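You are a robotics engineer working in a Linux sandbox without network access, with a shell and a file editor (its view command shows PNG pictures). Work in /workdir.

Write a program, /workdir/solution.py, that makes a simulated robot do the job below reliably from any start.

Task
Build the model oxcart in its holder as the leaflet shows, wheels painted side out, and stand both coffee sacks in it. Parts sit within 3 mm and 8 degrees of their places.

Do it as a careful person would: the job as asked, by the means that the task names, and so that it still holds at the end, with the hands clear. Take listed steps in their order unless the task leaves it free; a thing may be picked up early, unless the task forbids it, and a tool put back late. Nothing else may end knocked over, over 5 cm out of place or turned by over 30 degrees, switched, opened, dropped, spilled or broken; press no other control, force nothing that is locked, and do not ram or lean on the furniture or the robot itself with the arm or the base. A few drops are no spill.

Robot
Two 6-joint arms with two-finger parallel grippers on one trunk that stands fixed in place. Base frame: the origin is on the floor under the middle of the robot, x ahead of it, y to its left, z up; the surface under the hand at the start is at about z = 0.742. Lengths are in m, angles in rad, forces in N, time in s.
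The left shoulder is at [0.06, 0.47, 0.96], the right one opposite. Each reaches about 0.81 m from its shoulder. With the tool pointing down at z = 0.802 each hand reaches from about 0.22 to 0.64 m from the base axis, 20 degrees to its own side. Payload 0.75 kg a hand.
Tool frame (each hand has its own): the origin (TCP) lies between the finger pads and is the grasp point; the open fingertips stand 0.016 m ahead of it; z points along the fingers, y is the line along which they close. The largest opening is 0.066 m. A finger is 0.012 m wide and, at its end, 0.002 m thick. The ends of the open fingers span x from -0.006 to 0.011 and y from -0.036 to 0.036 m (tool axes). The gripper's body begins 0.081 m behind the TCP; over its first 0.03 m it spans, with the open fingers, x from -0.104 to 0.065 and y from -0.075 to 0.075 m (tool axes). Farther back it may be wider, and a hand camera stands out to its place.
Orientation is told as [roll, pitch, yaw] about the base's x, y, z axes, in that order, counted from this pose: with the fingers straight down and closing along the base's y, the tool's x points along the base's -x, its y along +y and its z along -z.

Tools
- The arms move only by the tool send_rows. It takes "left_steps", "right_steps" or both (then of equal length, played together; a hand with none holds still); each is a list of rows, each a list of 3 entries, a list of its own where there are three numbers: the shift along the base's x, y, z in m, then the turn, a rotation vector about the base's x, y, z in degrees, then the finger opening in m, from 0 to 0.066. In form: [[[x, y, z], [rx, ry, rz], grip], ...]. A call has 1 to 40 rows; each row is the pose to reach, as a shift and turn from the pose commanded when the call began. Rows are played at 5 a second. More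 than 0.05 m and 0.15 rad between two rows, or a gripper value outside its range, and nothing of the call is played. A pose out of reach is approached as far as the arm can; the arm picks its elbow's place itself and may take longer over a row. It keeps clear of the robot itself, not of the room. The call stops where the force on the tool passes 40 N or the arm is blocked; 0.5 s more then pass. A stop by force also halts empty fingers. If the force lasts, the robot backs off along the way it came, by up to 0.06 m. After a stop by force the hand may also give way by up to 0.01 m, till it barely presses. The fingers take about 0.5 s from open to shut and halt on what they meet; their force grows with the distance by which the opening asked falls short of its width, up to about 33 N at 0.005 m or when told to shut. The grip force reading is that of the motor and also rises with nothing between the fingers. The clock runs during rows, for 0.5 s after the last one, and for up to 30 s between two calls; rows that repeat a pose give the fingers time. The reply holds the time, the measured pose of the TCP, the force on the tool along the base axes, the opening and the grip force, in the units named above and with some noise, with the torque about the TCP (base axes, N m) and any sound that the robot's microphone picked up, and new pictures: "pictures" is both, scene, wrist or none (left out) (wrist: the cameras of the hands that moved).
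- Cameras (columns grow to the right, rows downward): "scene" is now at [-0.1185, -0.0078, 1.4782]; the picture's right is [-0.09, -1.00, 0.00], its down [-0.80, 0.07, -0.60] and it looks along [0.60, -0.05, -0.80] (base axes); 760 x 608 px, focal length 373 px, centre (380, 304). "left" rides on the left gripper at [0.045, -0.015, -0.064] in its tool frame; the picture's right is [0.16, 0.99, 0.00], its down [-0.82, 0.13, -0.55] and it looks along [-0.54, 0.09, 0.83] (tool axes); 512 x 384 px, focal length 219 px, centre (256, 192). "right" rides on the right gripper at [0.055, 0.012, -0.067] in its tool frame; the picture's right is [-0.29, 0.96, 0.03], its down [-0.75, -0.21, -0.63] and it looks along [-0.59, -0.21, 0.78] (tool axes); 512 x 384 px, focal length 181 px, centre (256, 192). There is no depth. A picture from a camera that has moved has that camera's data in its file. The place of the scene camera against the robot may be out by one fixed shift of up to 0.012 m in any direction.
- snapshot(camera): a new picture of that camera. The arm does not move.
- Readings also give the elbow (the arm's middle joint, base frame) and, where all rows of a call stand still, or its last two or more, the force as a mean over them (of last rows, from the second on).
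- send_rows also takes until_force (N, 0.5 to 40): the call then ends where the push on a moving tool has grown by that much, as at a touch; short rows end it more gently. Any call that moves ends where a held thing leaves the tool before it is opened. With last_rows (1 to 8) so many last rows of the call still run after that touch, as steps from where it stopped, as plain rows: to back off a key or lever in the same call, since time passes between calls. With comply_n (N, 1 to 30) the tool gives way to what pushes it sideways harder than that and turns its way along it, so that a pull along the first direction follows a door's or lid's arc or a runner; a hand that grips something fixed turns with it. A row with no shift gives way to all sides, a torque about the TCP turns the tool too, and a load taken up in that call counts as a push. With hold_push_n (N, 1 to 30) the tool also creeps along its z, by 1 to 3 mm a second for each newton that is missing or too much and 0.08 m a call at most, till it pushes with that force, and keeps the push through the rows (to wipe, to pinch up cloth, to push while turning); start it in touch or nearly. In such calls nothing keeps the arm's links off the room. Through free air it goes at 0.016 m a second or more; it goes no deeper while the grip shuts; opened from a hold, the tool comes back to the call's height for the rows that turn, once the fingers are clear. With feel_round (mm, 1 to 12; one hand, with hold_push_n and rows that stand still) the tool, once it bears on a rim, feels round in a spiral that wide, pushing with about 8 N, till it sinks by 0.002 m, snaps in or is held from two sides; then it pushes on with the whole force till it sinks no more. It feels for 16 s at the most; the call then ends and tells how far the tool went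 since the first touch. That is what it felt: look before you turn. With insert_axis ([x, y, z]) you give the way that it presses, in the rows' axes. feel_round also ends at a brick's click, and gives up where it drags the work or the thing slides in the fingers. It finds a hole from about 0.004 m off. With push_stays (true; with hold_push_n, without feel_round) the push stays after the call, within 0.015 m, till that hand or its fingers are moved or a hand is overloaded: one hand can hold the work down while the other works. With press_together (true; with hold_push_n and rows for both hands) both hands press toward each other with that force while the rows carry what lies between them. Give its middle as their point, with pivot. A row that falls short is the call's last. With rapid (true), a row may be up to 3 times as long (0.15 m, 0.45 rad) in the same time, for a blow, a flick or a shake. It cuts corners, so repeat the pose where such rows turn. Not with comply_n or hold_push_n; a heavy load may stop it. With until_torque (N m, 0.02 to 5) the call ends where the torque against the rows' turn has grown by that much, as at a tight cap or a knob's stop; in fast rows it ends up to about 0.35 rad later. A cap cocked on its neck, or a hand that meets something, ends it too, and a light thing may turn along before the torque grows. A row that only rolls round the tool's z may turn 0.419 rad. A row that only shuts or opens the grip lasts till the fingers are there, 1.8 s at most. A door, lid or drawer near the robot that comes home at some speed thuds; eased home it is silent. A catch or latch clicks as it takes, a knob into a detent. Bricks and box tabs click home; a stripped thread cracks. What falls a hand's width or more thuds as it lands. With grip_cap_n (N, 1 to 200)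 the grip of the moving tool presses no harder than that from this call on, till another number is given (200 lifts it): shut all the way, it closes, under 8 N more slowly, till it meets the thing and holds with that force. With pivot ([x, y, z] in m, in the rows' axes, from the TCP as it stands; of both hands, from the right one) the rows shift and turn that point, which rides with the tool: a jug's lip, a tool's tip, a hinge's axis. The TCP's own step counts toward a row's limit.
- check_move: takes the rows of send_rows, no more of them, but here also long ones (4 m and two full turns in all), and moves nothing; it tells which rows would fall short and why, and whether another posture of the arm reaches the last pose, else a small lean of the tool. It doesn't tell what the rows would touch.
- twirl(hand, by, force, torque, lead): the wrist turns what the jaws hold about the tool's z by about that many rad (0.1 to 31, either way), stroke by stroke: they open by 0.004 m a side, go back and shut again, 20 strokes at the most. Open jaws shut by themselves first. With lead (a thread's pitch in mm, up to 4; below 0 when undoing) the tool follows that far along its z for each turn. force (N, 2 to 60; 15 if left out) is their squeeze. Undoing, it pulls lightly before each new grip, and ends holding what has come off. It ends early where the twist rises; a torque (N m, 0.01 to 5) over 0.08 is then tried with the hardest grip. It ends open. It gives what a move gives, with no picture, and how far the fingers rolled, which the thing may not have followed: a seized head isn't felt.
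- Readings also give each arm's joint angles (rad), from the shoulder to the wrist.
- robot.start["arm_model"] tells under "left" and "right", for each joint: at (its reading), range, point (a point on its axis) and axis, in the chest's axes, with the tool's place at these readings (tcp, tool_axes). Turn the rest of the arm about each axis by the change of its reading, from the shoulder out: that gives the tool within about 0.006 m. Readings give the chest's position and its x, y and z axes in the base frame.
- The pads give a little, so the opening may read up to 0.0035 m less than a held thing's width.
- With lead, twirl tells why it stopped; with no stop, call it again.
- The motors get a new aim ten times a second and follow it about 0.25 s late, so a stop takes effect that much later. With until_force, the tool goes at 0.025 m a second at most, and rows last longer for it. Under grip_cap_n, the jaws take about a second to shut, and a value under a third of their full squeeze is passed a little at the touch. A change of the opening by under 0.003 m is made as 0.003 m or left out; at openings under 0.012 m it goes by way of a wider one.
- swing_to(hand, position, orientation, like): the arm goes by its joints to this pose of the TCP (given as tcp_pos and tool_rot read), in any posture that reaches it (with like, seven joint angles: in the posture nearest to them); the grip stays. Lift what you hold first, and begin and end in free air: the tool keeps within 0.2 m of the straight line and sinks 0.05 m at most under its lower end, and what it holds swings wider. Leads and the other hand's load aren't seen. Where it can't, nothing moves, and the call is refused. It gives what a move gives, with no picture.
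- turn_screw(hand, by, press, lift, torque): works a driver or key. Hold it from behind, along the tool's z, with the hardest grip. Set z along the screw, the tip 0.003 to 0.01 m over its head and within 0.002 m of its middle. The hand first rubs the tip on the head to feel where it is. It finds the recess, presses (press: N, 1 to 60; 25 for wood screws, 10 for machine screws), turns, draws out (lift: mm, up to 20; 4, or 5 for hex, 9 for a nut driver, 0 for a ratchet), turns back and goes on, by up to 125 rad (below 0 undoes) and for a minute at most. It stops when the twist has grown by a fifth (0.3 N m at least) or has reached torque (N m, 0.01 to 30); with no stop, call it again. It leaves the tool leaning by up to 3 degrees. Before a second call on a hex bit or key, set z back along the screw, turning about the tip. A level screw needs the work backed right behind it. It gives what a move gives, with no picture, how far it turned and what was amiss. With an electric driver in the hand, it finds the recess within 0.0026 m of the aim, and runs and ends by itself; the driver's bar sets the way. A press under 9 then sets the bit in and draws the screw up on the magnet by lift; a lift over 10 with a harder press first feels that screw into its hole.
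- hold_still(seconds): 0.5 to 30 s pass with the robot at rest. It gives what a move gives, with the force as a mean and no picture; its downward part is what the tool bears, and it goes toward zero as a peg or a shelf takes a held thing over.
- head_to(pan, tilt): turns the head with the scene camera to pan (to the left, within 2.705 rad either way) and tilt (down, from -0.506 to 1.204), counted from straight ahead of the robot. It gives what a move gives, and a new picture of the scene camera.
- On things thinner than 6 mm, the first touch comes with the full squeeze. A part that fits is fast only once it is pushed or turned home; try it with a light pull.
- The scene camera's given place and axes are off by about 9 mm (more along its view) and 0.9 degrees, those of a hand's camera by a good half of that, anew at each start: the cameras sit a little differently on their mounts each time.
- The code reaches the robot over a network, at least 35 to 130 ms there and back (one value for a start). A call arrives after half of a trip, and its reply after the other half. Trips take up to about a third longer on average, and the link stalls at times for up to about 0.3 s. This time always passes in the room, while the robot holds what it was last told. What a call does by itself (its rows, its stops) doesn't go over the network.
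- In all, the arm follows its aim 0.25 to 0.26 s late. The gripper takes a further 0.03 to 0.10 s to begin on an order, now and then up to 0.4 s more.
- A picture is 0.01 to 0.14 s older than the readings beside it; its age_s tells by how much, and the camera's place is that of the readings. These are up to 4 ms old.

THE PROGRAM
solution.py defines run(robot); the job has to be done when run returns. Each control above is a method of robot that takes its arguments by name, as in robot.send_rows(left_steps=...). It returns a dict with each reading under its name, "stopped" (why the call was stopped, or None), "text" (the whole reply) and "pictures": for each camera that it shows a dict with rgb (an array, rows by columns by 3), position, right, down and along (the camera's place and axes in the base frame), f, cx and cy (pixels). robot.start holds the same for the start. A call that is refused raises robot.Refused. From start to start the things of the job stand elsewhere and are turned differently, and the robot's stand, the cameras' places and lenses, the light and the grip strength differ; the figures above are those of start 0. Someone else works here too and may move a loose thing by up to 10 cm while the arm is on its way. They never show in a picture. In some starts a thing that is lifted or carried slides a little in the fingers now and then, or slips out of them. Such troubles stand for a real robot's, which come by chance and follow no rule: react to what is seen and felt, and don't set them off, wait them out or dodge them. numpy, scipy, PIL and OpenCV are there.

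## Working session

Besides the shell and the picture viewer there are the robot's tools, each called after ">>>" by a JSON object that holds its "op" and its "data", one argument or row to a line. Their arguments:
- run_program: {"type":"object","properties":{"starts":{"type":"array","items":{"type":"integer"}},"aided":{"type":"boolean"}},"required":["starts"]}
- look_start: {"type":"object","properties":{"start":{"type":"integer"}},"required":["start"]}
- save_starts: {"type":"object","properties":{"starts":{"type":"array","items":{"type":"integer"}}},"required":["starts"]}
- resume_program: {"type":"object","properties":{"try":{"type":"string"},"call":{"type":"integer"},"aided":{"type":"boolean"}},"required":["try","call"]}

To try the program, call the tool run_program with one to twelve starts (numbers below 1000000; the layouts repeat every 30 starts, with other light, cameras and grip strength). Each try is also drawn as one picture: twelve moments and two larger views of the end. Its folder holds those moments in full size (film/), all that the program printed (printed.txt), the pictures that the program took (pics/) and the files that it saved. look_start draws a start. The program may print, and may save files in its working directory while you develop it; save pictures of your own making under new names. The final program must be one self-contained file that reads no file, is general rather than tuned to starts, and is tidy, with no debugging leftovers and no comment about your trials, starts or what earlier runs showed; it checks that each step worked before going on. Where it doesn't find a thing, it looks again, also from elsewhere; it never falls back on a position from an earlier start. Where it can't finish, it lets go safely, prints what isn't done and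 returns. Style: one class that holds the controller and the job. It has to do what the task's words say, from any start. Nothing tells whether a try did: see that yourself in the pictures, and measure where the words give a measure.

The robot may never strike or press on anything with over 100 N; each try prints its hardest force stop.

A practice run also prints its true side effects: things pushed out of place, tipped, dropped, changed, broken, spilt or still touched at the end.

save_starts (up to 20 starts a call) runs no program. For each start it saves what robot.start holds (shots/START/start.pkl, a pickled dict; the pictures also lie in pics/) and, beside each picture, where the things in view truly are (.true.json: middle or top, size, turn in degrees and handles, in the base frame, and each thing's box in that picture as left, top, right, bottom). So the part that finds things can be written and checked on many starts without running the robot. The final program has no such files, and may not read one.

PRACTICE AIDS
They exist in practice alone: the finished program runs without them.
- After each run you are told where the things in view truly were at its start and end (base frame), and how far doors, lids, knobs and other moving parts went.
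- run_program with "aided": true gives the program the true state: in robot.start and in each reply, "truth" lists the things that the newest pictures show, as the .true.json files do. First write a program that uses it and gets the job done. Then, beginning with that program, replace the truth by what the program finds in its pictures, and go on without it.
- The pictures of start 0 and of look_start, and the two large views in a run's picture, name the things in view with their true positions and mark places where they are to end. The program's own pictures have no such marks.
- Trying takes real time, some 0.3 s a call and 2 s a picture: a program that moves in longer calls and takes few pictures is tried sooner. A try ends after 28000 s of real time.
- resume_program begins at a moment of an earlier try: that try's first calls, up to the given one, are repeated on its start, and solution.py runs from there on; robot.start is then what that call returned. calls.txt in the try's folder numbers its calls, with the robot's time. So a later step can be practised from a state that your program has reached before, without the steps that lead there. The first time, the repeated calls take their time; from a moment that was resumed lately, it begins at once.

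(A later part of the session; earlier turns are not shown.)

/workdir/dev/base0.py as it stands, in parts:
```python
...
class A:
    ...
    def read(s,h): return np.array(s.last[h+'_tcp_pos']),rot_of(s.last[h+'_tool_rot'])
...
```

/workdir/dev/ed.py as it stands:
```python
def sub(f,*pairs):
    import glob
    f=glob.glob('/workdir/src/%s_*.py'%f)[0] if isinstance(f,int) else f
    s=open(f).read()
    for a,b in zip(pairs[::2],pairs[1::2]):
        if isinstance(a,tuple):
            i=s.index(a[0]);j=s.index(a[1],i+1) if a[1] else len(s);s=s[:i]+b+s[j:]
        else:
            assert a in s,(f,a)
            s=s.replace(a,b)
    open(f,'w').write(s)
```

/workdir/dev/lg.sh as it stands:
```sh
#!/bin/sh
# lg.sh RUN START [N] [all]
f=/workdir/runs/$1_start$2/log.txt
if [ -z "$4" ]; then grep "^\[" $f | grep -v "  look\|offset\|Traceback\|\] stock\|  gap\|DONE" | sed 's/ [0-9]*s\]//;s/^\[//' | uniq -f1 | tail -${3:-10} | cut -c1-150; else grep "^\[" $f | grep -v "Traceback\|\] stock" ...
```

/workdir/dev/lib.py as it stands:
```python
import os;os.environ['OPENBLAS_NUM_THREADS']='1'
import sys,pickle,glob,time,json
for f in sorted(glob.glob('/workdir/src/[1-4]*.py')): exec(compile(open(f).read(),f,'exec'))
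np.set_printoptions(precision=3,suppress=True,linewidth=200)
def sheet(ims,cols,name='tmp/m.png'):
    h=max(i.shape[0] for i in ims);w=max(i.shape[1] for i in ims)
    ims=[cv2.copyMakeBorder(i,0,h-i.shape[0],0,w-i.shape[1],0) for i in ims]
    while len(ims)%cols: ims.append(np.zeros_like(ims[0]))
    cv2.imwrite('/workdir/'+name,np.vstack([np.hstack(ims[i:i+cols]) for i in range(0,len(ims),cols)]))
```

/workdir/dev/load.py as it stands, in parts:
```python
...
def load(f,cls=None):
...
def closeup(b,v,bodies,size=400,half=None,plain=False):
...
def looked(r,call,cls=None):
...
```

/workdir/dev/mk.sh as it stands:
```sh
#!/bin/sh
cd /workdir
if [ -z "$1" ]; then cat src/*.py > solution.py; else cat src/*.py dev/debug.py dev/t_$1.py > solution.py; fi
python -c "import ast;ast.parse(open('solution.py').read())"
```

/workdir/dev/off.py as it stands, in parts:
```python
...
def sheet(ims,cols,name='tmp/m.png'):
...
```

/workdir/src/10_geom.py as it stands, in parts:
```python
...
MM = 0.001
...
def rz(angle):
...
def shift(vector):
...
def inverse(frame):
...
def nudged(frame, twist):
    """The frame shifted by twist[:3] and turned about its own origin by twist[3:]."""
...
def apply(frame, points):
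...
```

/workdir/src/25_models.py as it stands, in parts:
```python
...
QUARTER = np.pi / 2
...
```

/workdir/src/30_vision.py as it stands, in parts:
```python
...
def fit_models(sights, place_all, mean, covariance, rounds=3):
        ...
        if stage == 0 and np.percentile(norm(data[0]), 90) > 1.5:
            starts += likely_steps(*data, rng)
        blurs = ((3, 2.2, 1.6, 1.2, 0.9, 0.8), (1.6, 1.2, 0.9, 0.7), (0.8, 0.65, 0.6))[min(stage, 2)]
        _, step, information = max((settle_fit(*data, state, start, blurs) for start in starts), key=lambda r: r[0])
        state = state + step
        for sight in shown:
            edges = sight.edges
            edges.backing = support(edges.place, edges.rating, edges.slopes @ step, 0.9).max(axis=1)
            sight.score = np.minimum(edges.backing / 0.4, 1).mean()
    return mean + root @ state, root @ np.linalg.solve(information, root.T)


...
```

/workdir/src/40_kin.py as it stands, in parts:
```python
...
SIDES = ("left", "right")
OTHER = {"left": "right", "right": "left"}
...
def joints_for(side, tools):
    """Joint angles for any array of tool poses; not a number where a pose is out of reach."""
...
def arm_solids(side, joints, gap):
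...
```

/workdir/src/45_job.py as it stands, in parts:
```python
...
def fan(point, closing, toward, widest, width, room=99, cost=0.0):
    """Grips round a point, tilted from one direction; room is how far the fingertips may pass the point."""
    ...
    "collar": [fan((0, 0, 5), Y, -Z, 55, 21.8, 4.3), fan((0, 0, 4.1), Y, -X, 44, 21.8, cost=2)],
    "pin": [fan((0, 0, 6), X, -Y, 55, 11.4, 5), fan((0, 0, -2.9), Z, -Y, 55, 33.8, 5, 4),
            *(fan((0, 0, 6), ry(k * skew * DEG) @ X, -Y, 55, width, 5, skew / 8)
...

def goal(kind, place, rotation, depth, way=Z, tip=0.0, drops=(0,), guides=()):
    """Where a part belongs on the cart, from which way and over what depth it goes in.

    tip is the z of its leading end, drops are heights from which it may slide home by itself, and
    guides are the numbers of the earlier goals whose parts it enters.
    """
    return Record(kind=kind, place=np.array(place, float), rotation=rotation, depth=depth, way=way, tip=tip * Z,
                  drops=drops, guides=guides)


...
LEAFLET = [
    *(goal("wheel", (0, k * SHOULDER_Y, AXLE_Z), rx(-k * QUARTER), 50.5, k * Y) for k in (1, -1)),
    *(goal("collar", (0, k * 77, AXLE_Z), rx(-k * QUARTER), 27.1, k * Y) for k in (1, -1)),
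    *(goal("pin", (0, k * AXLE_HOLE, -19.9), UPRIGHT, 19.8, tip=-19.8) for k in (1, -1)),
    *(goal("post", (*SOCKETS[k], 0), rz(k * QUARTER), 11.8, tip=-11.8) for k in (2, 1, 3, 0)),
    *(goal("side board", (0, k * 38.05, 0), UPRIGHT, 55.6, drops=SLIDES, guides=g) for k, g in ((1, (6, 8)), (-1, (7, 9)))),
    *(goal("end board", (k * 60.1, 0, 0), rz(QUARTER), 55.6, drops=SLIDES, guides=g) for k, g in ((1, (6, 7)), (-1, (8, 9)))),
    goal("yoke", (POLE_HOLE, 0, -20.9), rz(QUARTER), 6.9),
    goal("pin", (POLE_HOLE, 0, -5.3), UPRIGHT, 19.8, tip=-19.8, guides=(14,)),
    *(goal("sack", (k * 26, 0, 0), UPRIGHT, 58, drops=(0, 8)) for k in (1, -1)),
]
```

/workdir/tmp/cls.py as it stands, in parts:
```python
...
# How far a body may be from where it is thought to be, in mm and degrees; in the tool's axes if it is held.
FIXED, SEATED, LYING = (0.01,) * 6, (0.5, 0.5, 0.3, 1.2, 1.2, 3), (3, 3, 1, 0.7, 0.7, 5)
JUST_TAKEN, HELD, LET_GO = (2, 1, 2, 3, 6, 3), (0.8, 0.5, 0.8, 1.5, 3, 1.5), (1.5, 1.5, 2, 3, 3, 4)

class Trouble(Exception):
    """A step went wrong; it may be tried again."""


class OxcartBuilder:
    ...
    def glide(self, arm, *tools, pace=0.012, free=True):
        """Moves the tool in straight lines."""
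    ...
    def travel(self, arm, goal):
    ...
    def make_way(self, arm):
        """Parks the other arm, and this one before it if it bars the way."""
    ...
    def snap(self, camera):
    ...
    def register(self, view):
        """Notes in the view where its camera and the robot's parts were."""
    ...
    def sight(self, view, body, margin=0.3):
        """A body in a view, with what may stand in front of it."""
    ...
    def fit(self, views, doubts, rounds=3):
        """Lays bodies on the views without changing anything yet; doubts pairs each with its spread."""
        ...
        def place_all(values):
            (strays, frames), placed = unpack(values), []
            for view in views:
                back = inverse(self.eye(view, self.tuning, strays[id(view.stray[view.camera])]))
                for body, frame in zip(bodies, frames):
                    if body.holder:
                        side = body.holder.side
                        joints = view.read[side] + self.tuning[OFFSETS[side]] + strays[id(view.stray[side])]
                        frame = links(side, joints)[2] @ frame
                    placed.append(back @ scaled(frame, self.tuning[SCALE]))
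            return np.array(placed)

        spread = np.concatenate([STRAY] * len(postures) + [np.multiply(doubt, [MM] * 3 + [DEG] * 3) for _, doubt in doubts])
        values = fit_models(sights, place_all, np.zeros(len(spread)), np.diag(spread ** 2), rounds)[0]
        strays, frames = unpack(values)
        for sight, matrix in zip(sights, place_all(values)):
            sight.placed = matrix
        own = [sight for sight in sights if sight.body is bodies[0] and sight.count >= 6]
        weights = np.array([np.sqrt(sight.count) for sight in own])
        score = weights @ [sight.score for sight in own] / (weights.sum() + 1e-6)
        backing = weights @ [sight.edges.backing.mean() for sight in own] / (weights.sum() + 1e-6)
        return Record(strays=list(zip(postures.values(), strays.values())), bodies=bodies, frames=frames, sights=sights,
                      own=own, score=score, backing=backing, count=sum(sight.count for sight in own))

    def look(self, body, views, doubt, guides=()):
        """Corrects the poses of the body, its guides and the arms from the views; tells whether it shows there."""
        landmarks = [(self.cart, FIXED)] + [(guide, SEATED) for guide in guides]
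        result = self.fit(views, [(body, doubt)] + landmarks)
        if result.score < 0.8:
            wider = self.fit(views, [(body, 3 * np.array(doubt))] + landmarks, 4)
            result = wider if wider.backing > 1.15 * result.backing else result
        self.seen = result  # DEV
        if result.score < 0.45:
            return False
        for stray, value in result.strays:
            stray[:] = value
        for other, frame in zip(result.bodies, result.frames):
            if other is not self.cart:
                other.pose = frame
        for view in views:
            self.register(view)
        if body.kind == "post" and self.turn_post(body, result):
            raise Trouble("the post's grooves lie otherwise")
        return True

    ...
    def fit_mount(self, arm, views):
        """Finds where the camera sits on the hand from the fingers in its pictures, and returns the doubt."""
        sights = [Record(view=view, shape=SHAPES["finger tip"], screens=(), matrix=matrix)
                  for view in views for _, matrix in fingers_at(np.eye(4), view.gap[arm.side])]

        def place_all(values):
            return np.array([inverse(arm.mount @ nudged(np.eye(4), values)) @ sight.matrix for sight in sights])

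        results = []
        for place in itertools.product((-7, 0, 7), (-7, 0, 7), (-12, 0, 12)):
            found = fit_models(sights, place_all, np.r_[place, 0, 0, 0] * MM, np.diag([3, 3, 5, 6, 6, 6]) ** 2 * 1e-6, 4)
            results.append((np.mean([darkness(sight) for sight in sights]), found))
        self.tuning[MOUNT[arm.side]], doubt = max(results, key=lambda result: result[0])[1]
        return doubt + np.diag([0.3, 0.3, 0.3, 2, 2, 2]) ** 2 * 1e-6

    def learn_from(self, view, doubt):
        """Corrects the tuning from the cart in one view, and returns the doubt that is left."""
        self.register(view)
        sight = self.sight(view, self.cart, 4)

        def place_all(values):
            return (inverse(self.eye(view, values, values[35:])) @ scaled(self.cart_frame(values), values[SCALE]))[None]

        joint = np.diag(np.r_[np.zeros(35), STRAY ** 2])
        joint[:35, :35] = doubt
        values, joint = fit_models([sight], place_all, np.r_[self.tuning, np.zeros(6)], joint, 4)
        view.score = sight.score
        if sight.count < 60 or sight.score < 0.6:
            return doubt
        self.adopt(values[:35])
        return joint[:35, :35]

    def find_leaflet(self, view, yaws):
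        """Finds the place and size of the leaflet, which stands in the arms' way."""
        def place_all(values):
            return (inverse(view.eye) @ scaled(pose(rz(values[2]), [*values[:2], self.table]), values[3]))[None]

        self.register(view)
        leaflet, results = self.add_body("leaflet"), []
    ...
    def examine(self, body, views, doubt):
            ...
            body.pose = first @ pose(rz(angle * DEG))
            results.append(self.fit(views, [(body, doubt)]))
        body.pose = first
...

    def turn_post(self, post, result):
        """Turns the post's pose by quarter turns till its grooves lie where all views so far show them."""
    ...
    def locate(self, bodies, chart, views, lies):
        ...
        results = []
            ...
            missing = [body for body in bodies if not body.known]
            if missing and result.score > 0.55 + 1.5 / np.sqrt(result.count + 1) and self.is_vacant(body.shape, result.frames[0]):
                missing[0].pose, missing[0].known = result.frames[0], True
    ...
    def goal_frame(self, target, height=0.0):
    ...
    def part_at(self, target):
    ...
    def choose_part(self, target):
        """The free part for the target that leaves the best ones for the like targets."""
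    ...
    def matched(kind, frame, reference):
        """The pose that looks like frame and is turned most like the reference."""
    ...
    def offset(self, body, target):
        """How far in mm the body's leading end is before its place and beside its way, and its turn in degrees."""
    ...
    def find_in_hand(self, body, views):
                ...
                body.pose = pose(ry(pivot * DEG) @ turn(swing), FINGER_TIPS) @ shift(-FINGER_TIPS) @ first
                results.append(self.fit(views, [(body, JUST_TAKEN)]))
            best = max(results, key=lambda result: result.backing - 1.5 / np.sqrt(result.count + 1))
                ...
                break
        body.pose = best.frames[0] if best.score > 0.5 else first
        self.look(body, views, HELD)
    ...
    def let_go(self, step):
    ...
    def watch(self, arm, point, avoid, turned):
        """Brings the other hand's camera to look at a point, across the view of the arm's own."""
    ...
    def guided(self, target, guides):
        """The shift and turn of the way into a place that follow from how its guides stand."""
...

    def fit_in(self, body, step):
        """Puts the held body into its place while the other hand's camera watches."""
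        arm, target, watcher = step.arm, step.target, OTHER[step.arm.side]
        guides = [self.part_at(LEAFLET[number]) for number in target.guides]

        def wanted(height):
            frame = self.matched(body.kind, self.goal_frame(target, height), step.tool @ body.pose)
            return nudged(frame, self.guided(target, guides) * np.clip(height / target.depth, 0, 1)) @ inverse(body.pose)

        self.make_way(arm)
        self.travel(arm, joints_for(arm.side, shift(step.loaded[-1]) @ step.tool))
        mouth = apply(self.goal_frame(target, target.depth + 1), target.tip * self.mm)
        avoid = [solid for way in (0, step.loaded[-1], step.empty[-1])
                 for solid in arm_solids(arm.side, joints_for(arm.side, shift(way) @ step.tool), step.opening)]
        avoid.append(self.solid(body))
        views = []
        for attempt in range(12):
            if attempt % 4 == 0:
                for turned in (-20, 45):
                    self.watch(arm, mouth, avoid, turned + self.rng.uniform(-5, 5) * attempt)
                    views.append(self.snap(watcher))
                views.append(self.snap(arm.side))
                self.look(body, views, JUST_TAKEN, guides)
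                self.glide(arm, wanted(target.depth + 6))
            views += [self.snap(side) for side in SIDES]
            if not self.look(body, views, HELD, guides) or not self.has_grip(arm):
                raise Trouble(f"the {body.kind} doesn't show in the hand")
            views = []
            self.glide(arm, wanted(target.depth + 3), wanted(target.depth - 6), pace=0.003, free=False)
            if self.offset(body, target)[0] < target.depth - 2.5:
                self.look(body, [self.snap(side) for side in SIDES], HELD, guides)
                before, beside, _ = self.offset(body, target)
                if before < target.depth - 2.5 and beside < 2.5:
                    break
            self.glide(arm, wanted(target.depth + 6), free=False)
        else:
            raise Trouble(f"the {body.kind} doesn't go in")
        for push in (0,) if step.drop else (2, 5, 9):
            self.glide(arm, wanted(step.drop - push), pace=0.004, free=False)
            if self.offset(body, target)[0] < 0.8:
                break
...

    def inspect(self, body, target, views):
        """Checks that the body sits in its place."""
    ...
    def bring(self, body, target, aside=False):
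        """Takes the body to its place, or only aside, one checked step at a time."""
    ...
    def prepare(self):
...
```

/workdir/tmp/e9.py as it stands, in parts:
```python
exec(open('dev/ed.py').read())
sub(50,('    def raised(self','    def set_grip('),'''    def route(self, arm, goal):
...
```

```bash
cd /workdir; cat > tmp/e.py <<'E'
exec(open('dev/ed.py').read())
sub(30,'sight.score = np.minimum(edges.backing / 0.4, 1).mean()','sight.score = np.average(np.minimum(edges.backing / 0.4, 1), weights=1 - 0.65 * edges.crease)')
sub(50,'(0.5, 0.5, 0.3, 1.2, 1.2, 3)','(0.8, 0.8, 0.3, 1.2, 1.2, 3)')
sub(60,('        own = [sight for sight in sights if sight.body is bodies[0]','        for view in views:\n            self.register(view)\n        if body.kind'),
'''        results = []
        for body, frame in zip(bodies, frames):
            own = [sight for sight in sights if sight.body is body and sight.count >= 6]
            weights = np.sqrt([sight.count for sight in own])
            weights /= weights.sum() + 1e-6
            results.append(Record(frame=frame, strays=list(zip(postures.values(), strays.values())), own=own,
                                  sights=sights,  # DEV
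                                  score=weights @ [sight.score for sight in own], count=sum(sight.count for sight in own),
                                  backing=weights @ [sight.edges.backing.mean() for sight in own]))
        return results

    def look(self, body, views, doubt, guides=()):
        """Corrects the poses of the body, its guides and the arms from the views; tells whether it shows there."""
        doubts = [(body, doubt)] + [(guide, SEATED) for guide in guides]
        results = self.fit(views, doubts + [(self.cart, FIXED)])[:-1]
        poor = [result.score < 0.8 for result in results]
        if any(poor):
            wider = [(other, np.multiply(spread, 3 if bad else 1)) for (other, spread), bad in zip(doubts, poor)]
            wider = self.fit(views, wider + [(self.cart, FIXED)], 4)[:-1]
            if sum(new.backing - old.backing for new, old in zip(wider, results)) > 0.05:
                results = wider
        self.seen = results[0]  # DEV
        if results[0].score < SHOWS:
            return False
        for stray, value in results[0].strays:
            stray[:] = value
        for (other, _), result in zip(doubts, results):
            if result.score >= SHOWS:
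                other.pose = result.frame
'''),
sub(60,'self.turn_post(body, result):','self.turn_post(body, results[0]):')
sub(65,'results.append(self.fit(views, [(body, doubt)]))','results += self.fit(views, [(body, doubt)])','result.frames[0]','result.frame')
sub(50,'\n\n\nclass Trouble','\n# The share of a body\'s outline that must be found for it to count as seen.\nSHOWS = 0.45\n\n\nclass Trouble')
sub(75,'results.append(self.fit(views, [(body, JUST_TAKEN)]))','results += self.fit(views, [(body, JUST_TAKEN)])','best.frames[0]','best.frame',
('    def fit_in','    def inspect'),'''    def fit_in(self, body, step):
        """Puts the held body into its place leg by leg while the other hand's camera watches."""
        arm, target, watcher = step.arm, step.target, OTHER[step.arm.side]
        guides, views = [self.part_at(LEAFLET[number]) for number in target.guides], []

        def wanted(height, dither=np.zeros(3)):
            frame = self.matched(body.kind, self.goal_frame(target, height), step.tool @ body.pose) @ shift(dither)
            return nudged(frame, self.guided(target, guides) * np.clip(2.4 * height / target.depth - 1.2, 0, 1)) @ inverse(body.pose)

        def check():
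            if not self.look(body, views + [self.snap(side) for side in SIDES], JUST_TAKEN if views else HELD, guides):
                raise Trouble(f"the {body.kind} doesn't show in the hand")
            views.clear()

        def advance(height, leeway):
            last, level = height <= step.drop, not target.way[2]
            for push in (2, 5, 9) if last and not step.drop else (0,):
                self.glide(arm, wanted(height - push), pace=0.004, free=False)
                if self.offset(body, target)[0] < height + (0.8 if level else 2.5):
                    break
            return has_come(height, leeway)

        def has_come(height, leeway):
            if self.offset(body, target)[0] < height + 4:
                check()
            before, beside, _ = self.offset(body, target)
            return before < height + 3.5 and beside < leeway

        self.make_way(arm)
        self.travel(arm, joints_for(arm.side, shift(step.loaded[-1]) @ step.tool))
        mouth = apply(self.goal_frame(target, target.depth + 1), target.tip * self.mm)
        avoid = [solid for way in (0, step.loaded[-1], step.empty[-1])
                 for solid in arm_solids(arm.side, joints_for(arm.side, shift(way) @ step.tool), step.opening)]
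        avoid.append(self.solid(body))
        entry, hover = target.depth - max(6, target.depth / 4.5), target.depth + 6
        for attempt in range(16):
            if attempt % 4 == 0:
                self.watch(arm, mouth, avoid, self.rng.normal(-20, 3 * attempt))
                views.append(self.snap(watcher))
                self.watch(arm, mouth, avoid, self.rng.normal(45, 3 * attempt))
                check()
            self.glide(arm, wanted(hover), free=hover > target.depth)
            check()
            dither = self.rng.normal(size=3) * [1, 1, 0] * np.clip(0.2 * (attempt - 1), 0, 1.1) * MM
            self.glide(arm, wanted(hover - 3, dither), wanted(max(min(entry, hover - 9), step.drop), dither), pace=0.003, free=False)
            if not has_come(entry, 2.5):
                hover = target.depth + 6
                self.glide(arm, wanted(target.depth + 3), shift(step.loaded[-1]) @ wanted(step.drop), free=False)
            elif advance(step.drop, target.leeway + 0.1 * attempt):
                break
            else:
                hover = self.offset(body, target)[0] + 5
        else:
            raise Trouble(f"the {body.kind} doesn't go in")
        body.entered = target
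        self.let_go(step)
        if step.drop:
            body.pose = self.matched(body.kind, self.goal_frame(target), body.pose)
        self.inspect(body, target, [self.snap(side) for side in SIDES])

''')
sub(45,'drops=(0,), guides=()):','drops=(0,), guides=(), leeway=2.5):','''slide home by itself, and
    guides are the numbers of the earlier goals whose parts it enters.''','''slide home by itself, guides are
    the numbers of the earlier goals whose parts it enters, and leeway is how far off it may be let go.''','guides=guides)','guides=guides, leeway=leeway)',
'rz(QUARTER), 6.9)','rz(QUARTER), 6.9, leeway=1.0)','drops=(0, 8))','drops=(0, 8), leeway=1.4)',
'"pin": [fan((0, 0, 6), X, -Y, 55, 11.4, 5),','"pin": [fan((0, 0, 6), X, -Y, 55, 11.4, 5), fan((0, 0, 8), X, -Z, 22, 11.4),')
E
python tmp/e.py; cat > dev/t_part.py <<'E'
def test(b):
    global LIMIT,UNTIL
    LIMIT,UNTIL=6,1500
    b.prepare()
    for t in LEAFLET[6:14]+LEAFLET[16:]:
        b.bring(b.choose_part(t),t)
E
dev/mk.sh part; cat > tmp/y.py <<'E'
exec(open('dev/load.py').read())
for r,c in (('020_17',70),('020_17',135),('020_18',292),('020_19',227),('020_26',102),('020_27',166),('020_29',70),('020_18',146),('020_18',152)):
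    b,x,vs,d,g=looked(r,c)
    try: b.look(x,vs,d,g)
    except Trouble as t: print(t)
    print(r,round(b.seen.score,2),[round(s.score,2) for s in b.seen.sights])
E
python tmp/y.py; timeout 500 python dev/fake.py 25
```

```text
020_17 0.74 [0.74, 0.81]
the post's grooves lie otherwise
020_17 0.58 [0.58, 0.7]
020_18 0.61 [0.61, 0.0]
020_19 0.7 [0.72, 0.8, 0.68, 0.73]
the post's grooves lie otherwise
020_26 0.47 [0.47, 0.0]
020_27 0.57 [0.57, 0.95]
020_29 0.53 [0.53, 0.73]
020_18 0.65 [0.6, 0.31, 0.68, 0.58, 0.13, 0.64, 0.78, 0.06, 0.86]
020_18 0.71 [0.79, 0.53, 0.86, 0.63, 0.29, 0.69]
25: (drag)co~ pi~ pi~ wh wh co co pi pi po po po po si si en en yo pi sa sa 656 1091.5000000000011 84.04056096076965
```

>>> {"op": "run_program", "data": {
  "starts": [5,14,17,19,26,29],
  "aided": true
}}

```text
start 5: the program ran to its end; ended at 926 s after 446 calls; force stops 0; side effects: none; picture: runs/021_start5/film.png
truly, at the start (base frame, m): painted wheel middle [0.367, 0.285, 0.746], turned 103.0 degrees; axle collar middle [0.343, 0.406, 0.738], turned -76.0 degrees; painted wheel middle [0.257, -0.001, 0.746], turned 23.0 degrees; axle collar middle [0.519, -0.319, 0.738], turned -168.0 degrees; grooved post middle [0.534, 0.418, 0.785], turned 88.0 degrees; grooved post middle [0.533, 0.369, 0.785], turned 88.0 degrees; grooved post middle [0.531, 0.32, 0.785], turned 88.0 degrees; grooved post middle [0.529, 0.271, 0.785], turned 88.0 degrees; linchpin middle [0.701, 0.315, 0.74], turned -125.0 degrees; linchpin middle [0.536, 0.216, 0.74], turned -82.0 degrees; side board middle [0.453, -0.11, 0.769], turned 2.0 degrees; side board middle [0.456, -0.188, 0.769], turned 2.0 degrees; end board middle [0.454, -0.149, 0.769], turned -179.0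 degrees; end board middle [0.457, -0.227, 0.769], turned -178.0 degrees; ox yoke middle [0.302, 0.529, 0.745], turned 46.0 degrees; little coffee sack middle [0.333, -0.363, 0.768], turned -33.0 degrees
truly, at the end (base frame, m): painted wheel middle [0.367, 0.285, 0.746], turned 103.0 degrees; axle collar middle [0.343, 0.406, 0.738], turned -76.0 degrees; painted wheel middle [0.257, -0.001, 0.746], turned 23.0 degrees; axle collar middle [0.519, -0.319, 0.738], turned -168.0 degrees; grooved post middle [0.528, 0.118, 0.843], turned 175.0 degrees; grooved post middle [0.412, 0.128, 0.843], turned -95.0 degrees; grooved post middle [0.405, 0.054, 0.843], turned -5.0 degrees; grooved post middle [0.521, 0.044, 0.843], turned 85.0 degrees; linchpin middle [0.536, 0.216, 0.74], turned -82.0 degrees; side board middle [0.47, 0.122, 0.845], turned 175.0 degrees; side board middle [0.463, 0.049, 0.845], turned -5.0 degrees; end board middle [0.409, 0.091, 0.845], turned -95.0 degrees; end board middle [0.525, 0.081, 0.845], turned -95.0 degrees; ox yoke middle [0.302, 0.529, 0.745], turned 46.0 degrees; little coffee sack middle [0.493, 0.084, 0.851], turned 152.0 degrees; little coffee sack middle [0.442, 0.088, 0.851], turned 72.0 degrees
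po po po po si si en en sa sa calls 446 clock 926 real 1371 wait 994 cpu 174

start 14: the program ran to its end; ended at 816 s after 435 calls; force stops 0; side effects: cart end is still touched; picture: runs/021_start14/film.png
truly, at the start (base frame, m): painted wheel middle [0.351, 0.146, 0.756], turned -23.0 degrees; axle collar middle [0.371, -0.068, 0.748], turned -160.0 degrees; painted wheel middle [0.376, -0.211, 0.756], turned -69.0 degrees; axle collar middle [0.332, -0.003, 0.748], turned 64.0 degrees; grooved post middle [0.548, 0.345, 0.8], turned 89.0 degrees; grooved post middle [0.547, 0.291, 0.8], turned 89.0 degrees; grooved post middle [0.546, 0.237, 0.8], turned 89.0 degrees; grooved post middle [0.545, 0.184, 0.8], turned 89.0 degrees; linchpin middle [0.365, 0.269, 0.75], turned 130.0 degrees; linchpin middle [0.626, 0.117, 0.75], turned 76.0 degrees; side board middle [0.518, -0.16, 0.782], turned -163.0 degrees; side board middle [0.543, -0.243, 0.782], turned -163.0 degrees; end board middle [0.53, -0.201, 0.782], turned -163.0 degrees; end board middle [0.556, -0.284, 0.782], turned -163.0 degrees; ox yoke middle [0.319, 0.379, 0.755], turned -111.0 degrees; little coffee sack middle [0.666, -0.26, 0.781], turned 151.0 degrees
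truly, at the end (base frame, m): painted wheel middle [0.351, 0.146, 0.756], turned -23.0 degrees; axle collar middle [0.371, -0.068, 0.748], turned -160.0 degrees; painted wheel middle [0.376, -0.211, 0.756], turned -69.0 degrees; axle collar middle [0.332, -0.003, 0.748], turned 64.0 degrees; grooved post middle [0.602, -0.029, 0.863], turned 91.0 degrees; grooved post middle [0.6, 0.052, 0.863], turned 180.0 degrees; grooved post middle [0.471, 0.05, 0.863], turned -89.0 degrees; grooved post middle [0.473, -0.031, 0.863], turned 2.0 degrees; linchpin middle [0.365, 0.269, 0.75], turned 130.0 degrees; linchpin middle [0.626, 0.117, 0.75], turned 76.0 degrees; side board middle [0.535, 0.052, 0.865], turned -180.0 degrees; side board middle [0.538, -0.03, 0.865], turned -179.0 degrees; end board middle [0.53, -0.201, 0.782], turned -163.0 degrees; end board middle [0.556, -0.283, 0.817], turned -163.0 degrees; ox yoke middle [0.319, 0.379, 0.755], turned -111.0 degrees; little coffee sack middle [0.666, -0.26, 0.781], turned 151.0 degrees
po po po po si* si** too many troubles
calls 435 clock 816 real 1363 wait 901 cpu 236

start 17: the program ran to its end; ended at 1097 s after 541 calls; force stops 0; side effects: cart end is still touched; picture: runs/021_start17/film.png
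truly, at the start (base frame, m): painted wheel middle [0.431, 0.103, 0.754], turned -83.0 degrees; axle collar middle [0.457, -0.181, 0.747], turned 160.0 degrees; painted wheel middle [0.347, -0.143, 0.754], turned -47.0 degrees; axle collar middle [0.354, 0.12, 0.747], turned -19.0 degrees; grooved post middle [0.6, 0.282, 0.793], turned -62.0 degrees; grooved post middle [0.62, 0.238, 0.793], turned 115.0 degrees; grooved post middle [0.64, 0.194, 0.793], turned 115.0 degrees; grooved post middle [0.66, 0.15, 0.793], turned 115.0 degrees; linchpin middle [0.411, 0.422, 0.748], turned -122.0 degrees; linchpin middle [0.309, 0.252, 0.748], turned 30.0 degrees; linchpin middle [0.351, 0.067, 0.748], turned 120.0 degrees; side board middle [0.572, -0.183, 0.778], turned -1.0 degrees; side board middle [0.57, -0.261, 0.778], turned -1.0 degrees; end board middle [0.571, -0.222, 0.778], turned 179.0 degrees; end board middle [0.57, -0.3, 0.778], turned 179.0 degrees; ox yoke middle [0.325, 0.399, 0.753], turned -121.0 degrees
truly, at the end (base frame, m): painted wheel middle [0.431, 0.103, 0.754], turned -83.0 degrees; axle collar middle [0.457, -0.181, 0.747], turned 160.0 degrees; painted wheel middle [0.347, -0.143, 0.754], turned -47.0 degrees; axle collar middle [0.354, 0.12, 0.747], turned -19.0 degrees; grooved post middle [0.489, 0.018, 0.85], turned -87.0 degrees; grooved post middle [0.61, -0.05, 0.85], turned 93.0 degrees; grooved post middle [0.607, 0.026, 0.851], turned -177.0 degrees; grooved post middle [0.494, -0.056, 0.85], turned 3.0 degrees; linchpin middle [0.411, 0.422, 0.748], turned -122.0 degrees; linchpin middle [0.309, 0.252, 0.748], turned 30.0 degrees; linchpin middle [0.351, 0.067, 0.748], turned 120.0 degrees; side board middle [0.552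, -0.053, 0.852], turned 3.0 degrees; side board middle [0.547, 0.022, 0.852], turned 4.0 degrees; end board middle [0.571, -0.222, 0.778], turned 179.0 degrees; end board middle [0.611, -0.01, 0.888], turned -86.0 degrees; ox yoke middle [0.325, 0.399, 0.753], turned -121.0 degrees
po po* po po si si too many troubles
calls 541 clock 1097 real 1605 wait 1222 cpu 189

start 19: the program ran to its end; ended at 990 s after 485 calls; force stops 0; side effects: none; picture: runs/021_start19/film.png
truly, at the start (base frame, m): painted wheel middle [0.385, 0.191, 0.758], turned -94.0 degrees; axle collar middle [0.519, -0.083, 0.751], turned 0.0 degrees; painted wheel middle [0.407, -0.208, 0.758], turned 42.0 degrees; axle collar middle [0.395, 0.093, 0.751], turned 125.0 degrees; grooved post middle [0.55, 0.392, 0.796], turned 80.0 degrees; grooved post middle [0.542, 0.346, 0.796], turned 80.0 degrees; grooved post middle [0.533, 0.299, 0.796], turned 80.0 degrees; grooved post middle [0.525, 0.253, 0.796], turned 80.0 degrees; linchpin middle [0.284, 0.261, 0.752], turned 20.0 degrees; linchpin middle [0.305, 0.086, 0.752], turned -94.0 degrees; side board middle [0.635, -0.165, 0.781], turned 2.0 degrees; side board middle [0.638, -0.24, 0.781], turned 2.0 degrees; end board middle [0.636, -0.203, 0.781], turned -178.0 degrees; end board middle [0.639, -0.278, 0.781], turned -178.0 degrees; ox yoke middle [0.396, 0.429, 0.757], turned 123.0 degrees; little coffee sack middle [0.618, -0.392, 0.78], turned -170.0 degrees
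truly, at the end (base frame, m): painted wheel middle [0.385, 0.191, 0.758], turned -94.0 degrees; axle collar middle [0.519, -0.083, 0.751], turned 0.0 degrees; painted wheel middle [0.407, -0.208, 0.758], turned 42.0 degrees; axle collar middle [0.395, 0.093, 0.751], turned 125.0 degrees; grooved post middle [0.604, -0.021, 0.851], turned 95.0 degrees; grooved post middle [0.492, -0.031, 0.851], turned 4.0 degrees; grooved post middle [0.598, 0.051, 0.851], turned -175.0 degrees; grooved post middle [0.485, 0.041, 0.851], turned -82.0 degrees; linchpin middle [0.284, 0.261, 0.752], turned 20.0 degrees; linchpin middle [0.61, -0.074, 0.752], turned 133.0 degrees; linchpin middle [0.305, 0.086, 0.752], turned -94.0 degrees; side board middle [0.542, 0.046, 0.853], turned 5.0 degrees; side board middle [0.547, -0.026, 0.853], turned 5.0 degrees; end board middle [0.601, 0.015, 0.853], turned -85.0 degrees; end board middle [0.489, 0.005, 0.853], turned -85.0 degrees; ox yoke middle [0.396, 0.429, 0.757], turned 123.0 degrees
po po* po po si si en en sa sa* calls 485 clock 990 real 1469 wait 997 cpu 224

start 26: the program ran to its end; ended at 292 s after 121 calls; force stops 0; side effects: none; picture: runs/021_start26/film.png
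truly, at the start (base frame, m): painted wheel middle [0.406, 0.109, 0.761], turned -88.0 degrees; axle collar middle [0.39, 0.208, 0.754], turned 48.0 degrees; painted wheel middle [0.397, -0.117, 0.761], turned -86.0 degrees; axle collar middle [0.337, -0.378, 0.754], turned -37.0 degrees; grooved post middle [0.624, 0.33, 0.799], turned 66.0 degrees; grooved post middle [0.605, 0.287, 0.799], turned 153.0 degrees; grooved post middle [0.586, 0.244, 0.799], turned 66.0 degrees; grooved post middle [0.567, 0.201, 0.799], turned 66.0 degrees; linchpin middle [0.664, 0.405, 0.755], turned -50.0 degrees; linchpin middle [0.356, 0.237, 0.755], turned 15.0 degrees; linchpin middle [0.678, 0.154, 0.755], turned -179.0 degrees; side board middle [0.611, -0.151, 0.784], turned -3.0 degrees; side board middle [0.619, -0.227, 0.784], turned -3.0 degrees; end board middle [0.621, -0.19, 0.784], turned 177.0 degrees; end board middle [0.617, -0.265, 0.784], turned 177.0 degrees; ox yoke middle [0.348, 0.341, 0.76], turned -97.0 degrees
truly, at the end (base frame, m): painted wheel middle [0.406, 0.109, 0.761], turned -88.0 degrees; axle collar middle [0.39, 0.208, 0.754], turned 48.0 degrees; painted wheel middle [0.397, -0.117, 0.761], turned -86.0 degrees; axle collar middle [0.337, -0.378, 0.754], turned -37.0 degrees; grooved post middle [0.624, 0.33, 0.799], turned 66.0 degrees; grooved post middle [0.605, 0.287, 0.799], turned 153.0 degrees; grooved post middle [0.586, 0.244, 0.799], turned 66.0 degrees; grooved post middle [0.567, 0.201, 0.799], turned 66.0 degrees; linchpin middle [0.664, 0.405, 0.755], turned -50.0 degrees; linchpin middle [0.356, 0.237, 0.755], turned 15.0 degrees; linchpin middle [0.678, 0.154, 0.755], turned -179.0 degrees; side board middle [0.611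, -0.151, 0.784], turned -3.0 degrees; side board middle [0.619, -0.227, 0.784], turned -3.0 degrees; end board middle [0.621, -0.19, 0.784], turned 177.0 degrees; end board middle [0.617, -0.265, 0.784], turned 177.0 degrees; ox yoke middle [0.348, 0.341, 0.76], turned -97.0 degrees
too many troubles
calls 121 clock 292 real 603 wait 221 cpu 163

start 29: the program ran to its end; ended at 690 s after 359 calls; force stops 0; side effects: the hand isn't clear of cart post; picture: runs/021_start29/film.png
truly, at the start (base frame, m): painted wheel middle [0.399, 0.199, 0.759], turned -84.0 degrees; axle collar middle [0.436, 0.014, 0.759], turned -94.0 degrees; painted wheel middle [0.365, -0.116, 0.759], turned 49.0 degrees; axle collar middle [0.304, 0.014, 0.751], turned -175.0 degrees; grooved post middle [0.626, 0.327, 0.801], turned 93.0 degrees; grooved post middle [0.63, 0.274, 0.801], turned 93.0 degrees; grooved post middle [0.633, 0.222, 0.801], turned 97.0 degrees; grooved post middle [0.636, 0.17, 0.801], turned 93.0 degrees; linchpin middle [0.505, 0.116, 0.752], turned 140.0 degrees; linchpin middle [0.504, 0.327, 0.752], turned 8.0 degrees; linchpin middle [0.372, 0.112, 0.752], turned -53.0 degrees; side board middle [0.55, -0.144, 0.784], turned 157.0 degrees; side board middle [0.517, -0.221, 0.784], turned 157.0 degrees; end board middle [0.533, -0.182, 0.784], turned 157.0 degrees; end board middle [0.5, -0.259, 0.784], turned 157.0 degrees; ox yoke middle [0.325, 0.379, 0.758], turned -105.0 degrees
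truly, at the end (base frame, m): painted wheel middle [0.399, 0.199, 0.759], turned -84.0 degrees; axle collar middle [0.436, 0.014, 0.759], turned -94.0 degrees; painted wheel middle [0.365, -0.116, 0.759], turned 49.0 degrees; axle collar middle [0.304, 0.014, 0.751], turned -175.0 degrees; grooved post middle [0.459, 0.065, 0.863], turned -91.0 degrees; grooved post middle [0.584, 0.063, 0.863], turned 179.0 degrees; grooved post middle [0.457, -0.014, 0.863], turned -1.0 degrees; grooved post middle [0.583, -0.017, 0.863], turned 89.0 degrees; linchpin middle [0.505, 0.116, 0.752], turned 140.0 degrees; linchpin middle [0.504, 0.327, 0.752], turned 8.0 degrees; linchpin middle [0.372, 0.112, 0.752], turned -53.0 degrees; side board middle [0.522, 0.064, 0.865], turned -1.0 degrees; side board middle [0.519, -0.015, 0.865], turned 179.0 degrees; end board middle [0.584, 0.024, 0.865], turned -91.0 degrees; end board middle [0.501, -0.258, 0.784], turned 157.0 degrees; ox yoke middle [0.325, 0.379, 0.758], turned -105.0 degrees
po po po po si si too many troubles
calls 359 clock 690 real 1219 wait 745 cpu 228
```

```bash
cd /workdir; for n in 14 17 19 26 29; do echo == $n; dev/lg.sh 021 $n 300 | sed 's/\[.*//' | grep -B1 "TROUBLE" | grep -v "^--" | head -12; done; dev/lg.sh 021 29 325 340 | cut -c1-150;  dev/lg.sh 021 26 60 80 | cut -c1-150
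```

```text
== 14
226 PLAN 10 side board  fR-55d12 
252 TROUBLE the side board isn't in its place
305 PLAN 11 side board  fR22 
327 TROUBLE the side board isn't in its place
344 PLAN 11 side board  fR44 
363 TROUBLE the side board isn't in its place
419 PLAN 12 end board  pR11>hL-64>fL-77d24 
432 TROUBLE no way to bring the end board
== 17
98 PLAN 7 post  pL55>hR76>fR55 
103 TROUBLE the post's grooves lie otherwise
343 PLAN 12 end board  fL-67d24!5 
356 TROUBLE out of reach
392 PLAN 12 end board  fL-66d24!4 
416 TROUBLE out of reach
452 PLAN 12 end board  fL-66d24!5 
462 TROUBLE out of reach
499 PLAN 12 end board  fL65d24!6 
513 TROUBLE out of reach
514 PLAN 12 end board  fL66d24!6 
527 TROUBLE out of reach
== 19
104 PLAN 7 post  pL53>hR75>fR55 
109 TROUBLE the post's grooves lie otherwise
435 PLAN 17 sack  pL33>fL33 
439 TROUBLE the sack isn't where it was
== 26
67 PLAN 6 post  pL54>fL55 
72 TROUBLE the post isn't where it was
81 SEEK post False 
81 TROUBLE the post is lost
89 SEEK post False 
89 TROUBLE the post is lost
97 SEEK post False 
97 TROUBLE the post is lost
105 SEEK post False 
105 TROUBLE the post is lost
113 SEEK post False 
113 TROUBLE the post is lost
== 29
339 PLAN 12 end board  fL55d12 
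359 TROUBLE the end board isn't in its place
359 TROUBLE no way to bring the end board
327 look end  0.79/0.48 lE79:0.6 lC0:0.0 rE98:1.0 rC212:0.7 d [0.5 0.3 -0.1 -0.5 0.8 -0.1] w [-0.1 -0.1 0.3]
330 look end  0.78/0.46 rE99:1.0 rC212:0.7 lE110:0.6 lC0:0.0 rE99:1.0 rC212:0.7 d [1.1 -0.5 -0.0 0.7 2.0 0.5] w [0.0 0.2 -0.8]
333 look end  0.79/0.51 rE96:0.8 rC210:0.7 lE185:0.8 lC0:0.0 rE96:0.8 rC210:0.7 d [-4.3 2.2 2.9 -4.3 -4.6 -3.2] w [-1.5 2.6 3.7]
335 gap 4.2 of 5.01
339 look end  0.96/0.65 lE86:1.0 lC0:0.0 rE103:1.0 rC225:0.7 d [-0.1 -0.1 0.1 -0.2 -0.3 0.1] w [-0.1 -0.3 0.3]
339 PLAN 12 end board  fL55d12 [234.5 -149.8 830.3]
67 PLAN 6 post  pL54>fL55 [627.5 339.9 770.9]
70 look post 0.52/0.23 lP149:0.5 lC260:0.7 d [0.2 -1.6 0.8 -0.2 -0.2 -1.7] w [0.2 -1.6 0.8]
72 look post 0.43/0.20 lP150:0.5 lC259:0.7 lP173:0.4 lC146:0.7 d [0.0 0.0 0.0 0.0 0.0 0.0] w [0.0 0.0 0.0]
72 TROUBLE the post isn't where it was
```

```bash
cd /workdir; dev/lg.sh 021 29 340 359 | cut -c1-170;  dev/lg.sh 021 14 230 252 | cut -c1-170; dev/lg.sh 021 14 320 327 | cut -c1-170; cat > tmp/y.py <<'E'
exec(open('dev/load.py').read())
ims=[]
for r,c,ks in (('021_29',359,(0,1)),('021_14',252,(0,1)),('021_14',327,(0,1)),('021_26',72,(1,)),('021_19',439,(0,))):
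    b,x,vs,d,g=looked(r,c);b.look(x,vs,d,g)
    for k in ks: ims.append(closeup(b,vs[k],[x],330,half=x.shape.radius*1.4))
sheet(ims,4)
E
python tmp/y.py
```

```text
346 look end  0.91/0.63 lP28:0.6 lC11:0.8 rE228:0.9 rP121:0.6 rP128:0.7 rC23:0.9 d [-0.1 1.1 1.4 0.6 0.7 -1.0] w [-1.9 -0.2 -2.9]
349 look end  0.90/0.61 lP29:0.6 lC10:1.0 rE224:0.9 rP114:0.6 rP127:0.7 rC23:1.0 d [-0.0 0.0 -0.1 0.1 -0.4 -0.1] w [0.3 0.4 -0.2]
350 offset [32.4 1.3 1.2]
352 look end  0.92/0.64 lP55:0.3 lC16:1.0 rE157:0.9 rP70:0.6 rP118:0.7 rC23:1.0 d [-0.1 -0.1 0.8 0.0 0.7 0.3] w [-0.1 -0.9 -0.7]
352 offset [31.7 0.7 0.7]
353 offset [8.9 1.3 0.5]
353 offset [8.9 1.3 0.5]
355 look end  0.85/0.58 lP105:0.5 lC36:0.9 rE101:0.8 rP33:0.4 rP121:0.6 rC15:1.0 d [0.2 0.1 0.4 -0.0 0.1 -0.1] w [0.3 -0.7 0.9]
355 offset [9.7 0.6 0.4]
359 look end  0.97/0.73 lE33:1.0 lC63:0.9 rE101:1.0 rC15:1.0 d [2.5 1.4 -3.1 -0.2 1.4 -0.1] w [2.5 1.4 -3.1]
359 offset [-3.0 2.7 1.4]
359 TROUBLE the end board isn't in its place
359 TROUBLE no way to bring the end board
359 TROUBLE no way to bring the end board
359 TROUBLE no way to bring the end board
359 TROUBLE no way to bring the end board
359 TROUBLE no way to bring the end board
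359 TROUBLE no way to bring the end board
232 look side 0.83/0.52 lP135:0.5 lC237:0.6 rS229:0.9 rP117:0.8 rP0:0.0 rC143:0.9 d [0.5 -0.0 0.0 0.1 0.3 -0.0] w [-0.9 -1.2 -0.4]
235 look side 0.86/0.54 lP152:0.4 lC231:0.6 rS231:0.9 rP85:0.8 rP22:0.9 rC166:0.9 d [0.0 0.0 0.0 -0.1 0.1 0.0] w [0.1 0.6 0.9]
236 offset [47.1 0.8 0.4]
238 look side 0.88/0.56 lP139:0.4 lC228:0.6 rS179:0.9 rP95:0.8 rP119:0.5 rC172:0.9 d [-0.1 0.0 -0.1 0.0 -0.1 -0.1] w [-0.1 -0.3 -0.2]
238 offset [46.9 0.8 0.4]
242 look side 0.86/0.54 lP151:0.4 lC230:0.6 rS232:0.9 rP111:0.8 rP33:0.9 rC165:0.9 d [-0.1 -0.0 0.0 -0.0 -0.1 -0.0] w [0.6 -0.2 -1.0]
243 offset [44.3 0.5 0.3]
245 look side 0.88/0.56 lP143:0.4 lC229:0.6 rS164:0.9 rP68:0.8 rP128:0.5 rC169:0.9 d [0.1 0.0 -0.2 0.0 -0.0 -0.0] w [-0.4 0.5 1.3]
245 offset [45.5 0.9 0.2]
246 offset [11.6 1.1 0.3]
246 offset [11.6 1.1 0.3]
248 look side 0.97/0.60 lP52:0.3 lC225:0.6 rS17:1.0 rP43:0.7 rP175:0.4 rC150:0.8 d [-0.3 0.1 0.0 -0.3 -0.3 0.2] w [0.1 0.5 -0.3]
248 offset [11.4 0.8 0.4]
252 look side 0.91/0.58 lS217:0.9 lC247:0.6 rS6:0.9 rC171:0.8 d [0.4 -1.8 2.6 -3.2 -1.7 2.8] w [0.4 -1.8 2.6]
252 offset [2.4 1.8 4.6]
252 TROUBLE the side board isn't in its place
252 PLAN 10 side board  pL35>fL33 [533.5 54.4 837.7]
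320 offset [3.0 3.5 1.0]
321 offset [3.1 3.7 1.2]
321 offset [3.1 3.7 1.2]
323 look side 0.90/0.68 lP98:0.8 lC318:0.5 rS245:0.9 rP24:0.4 rP0:0.0 rC65:0.7 d [0.7 1.6 0.1 -1.9 1.4 -0.7] w [0.1 -1.6 -0.1]
323 offset [3.1 2.2 3.0]
327 look side 0.88/0.65 lS3:0.0 lC320:0.5 rS306:0.9 rC107:0.7 d [-0.4 -0.3 0.6 0.3 -0.5 -0.0] w [-0.4 -0.3 0.6]
327 offset [3.6 2.0 3.2]
327 TROUBLE the side board isn't in its place
327 PLAN 11 side board  pR47>fR44 [533.4 -23.2 838.9]
```

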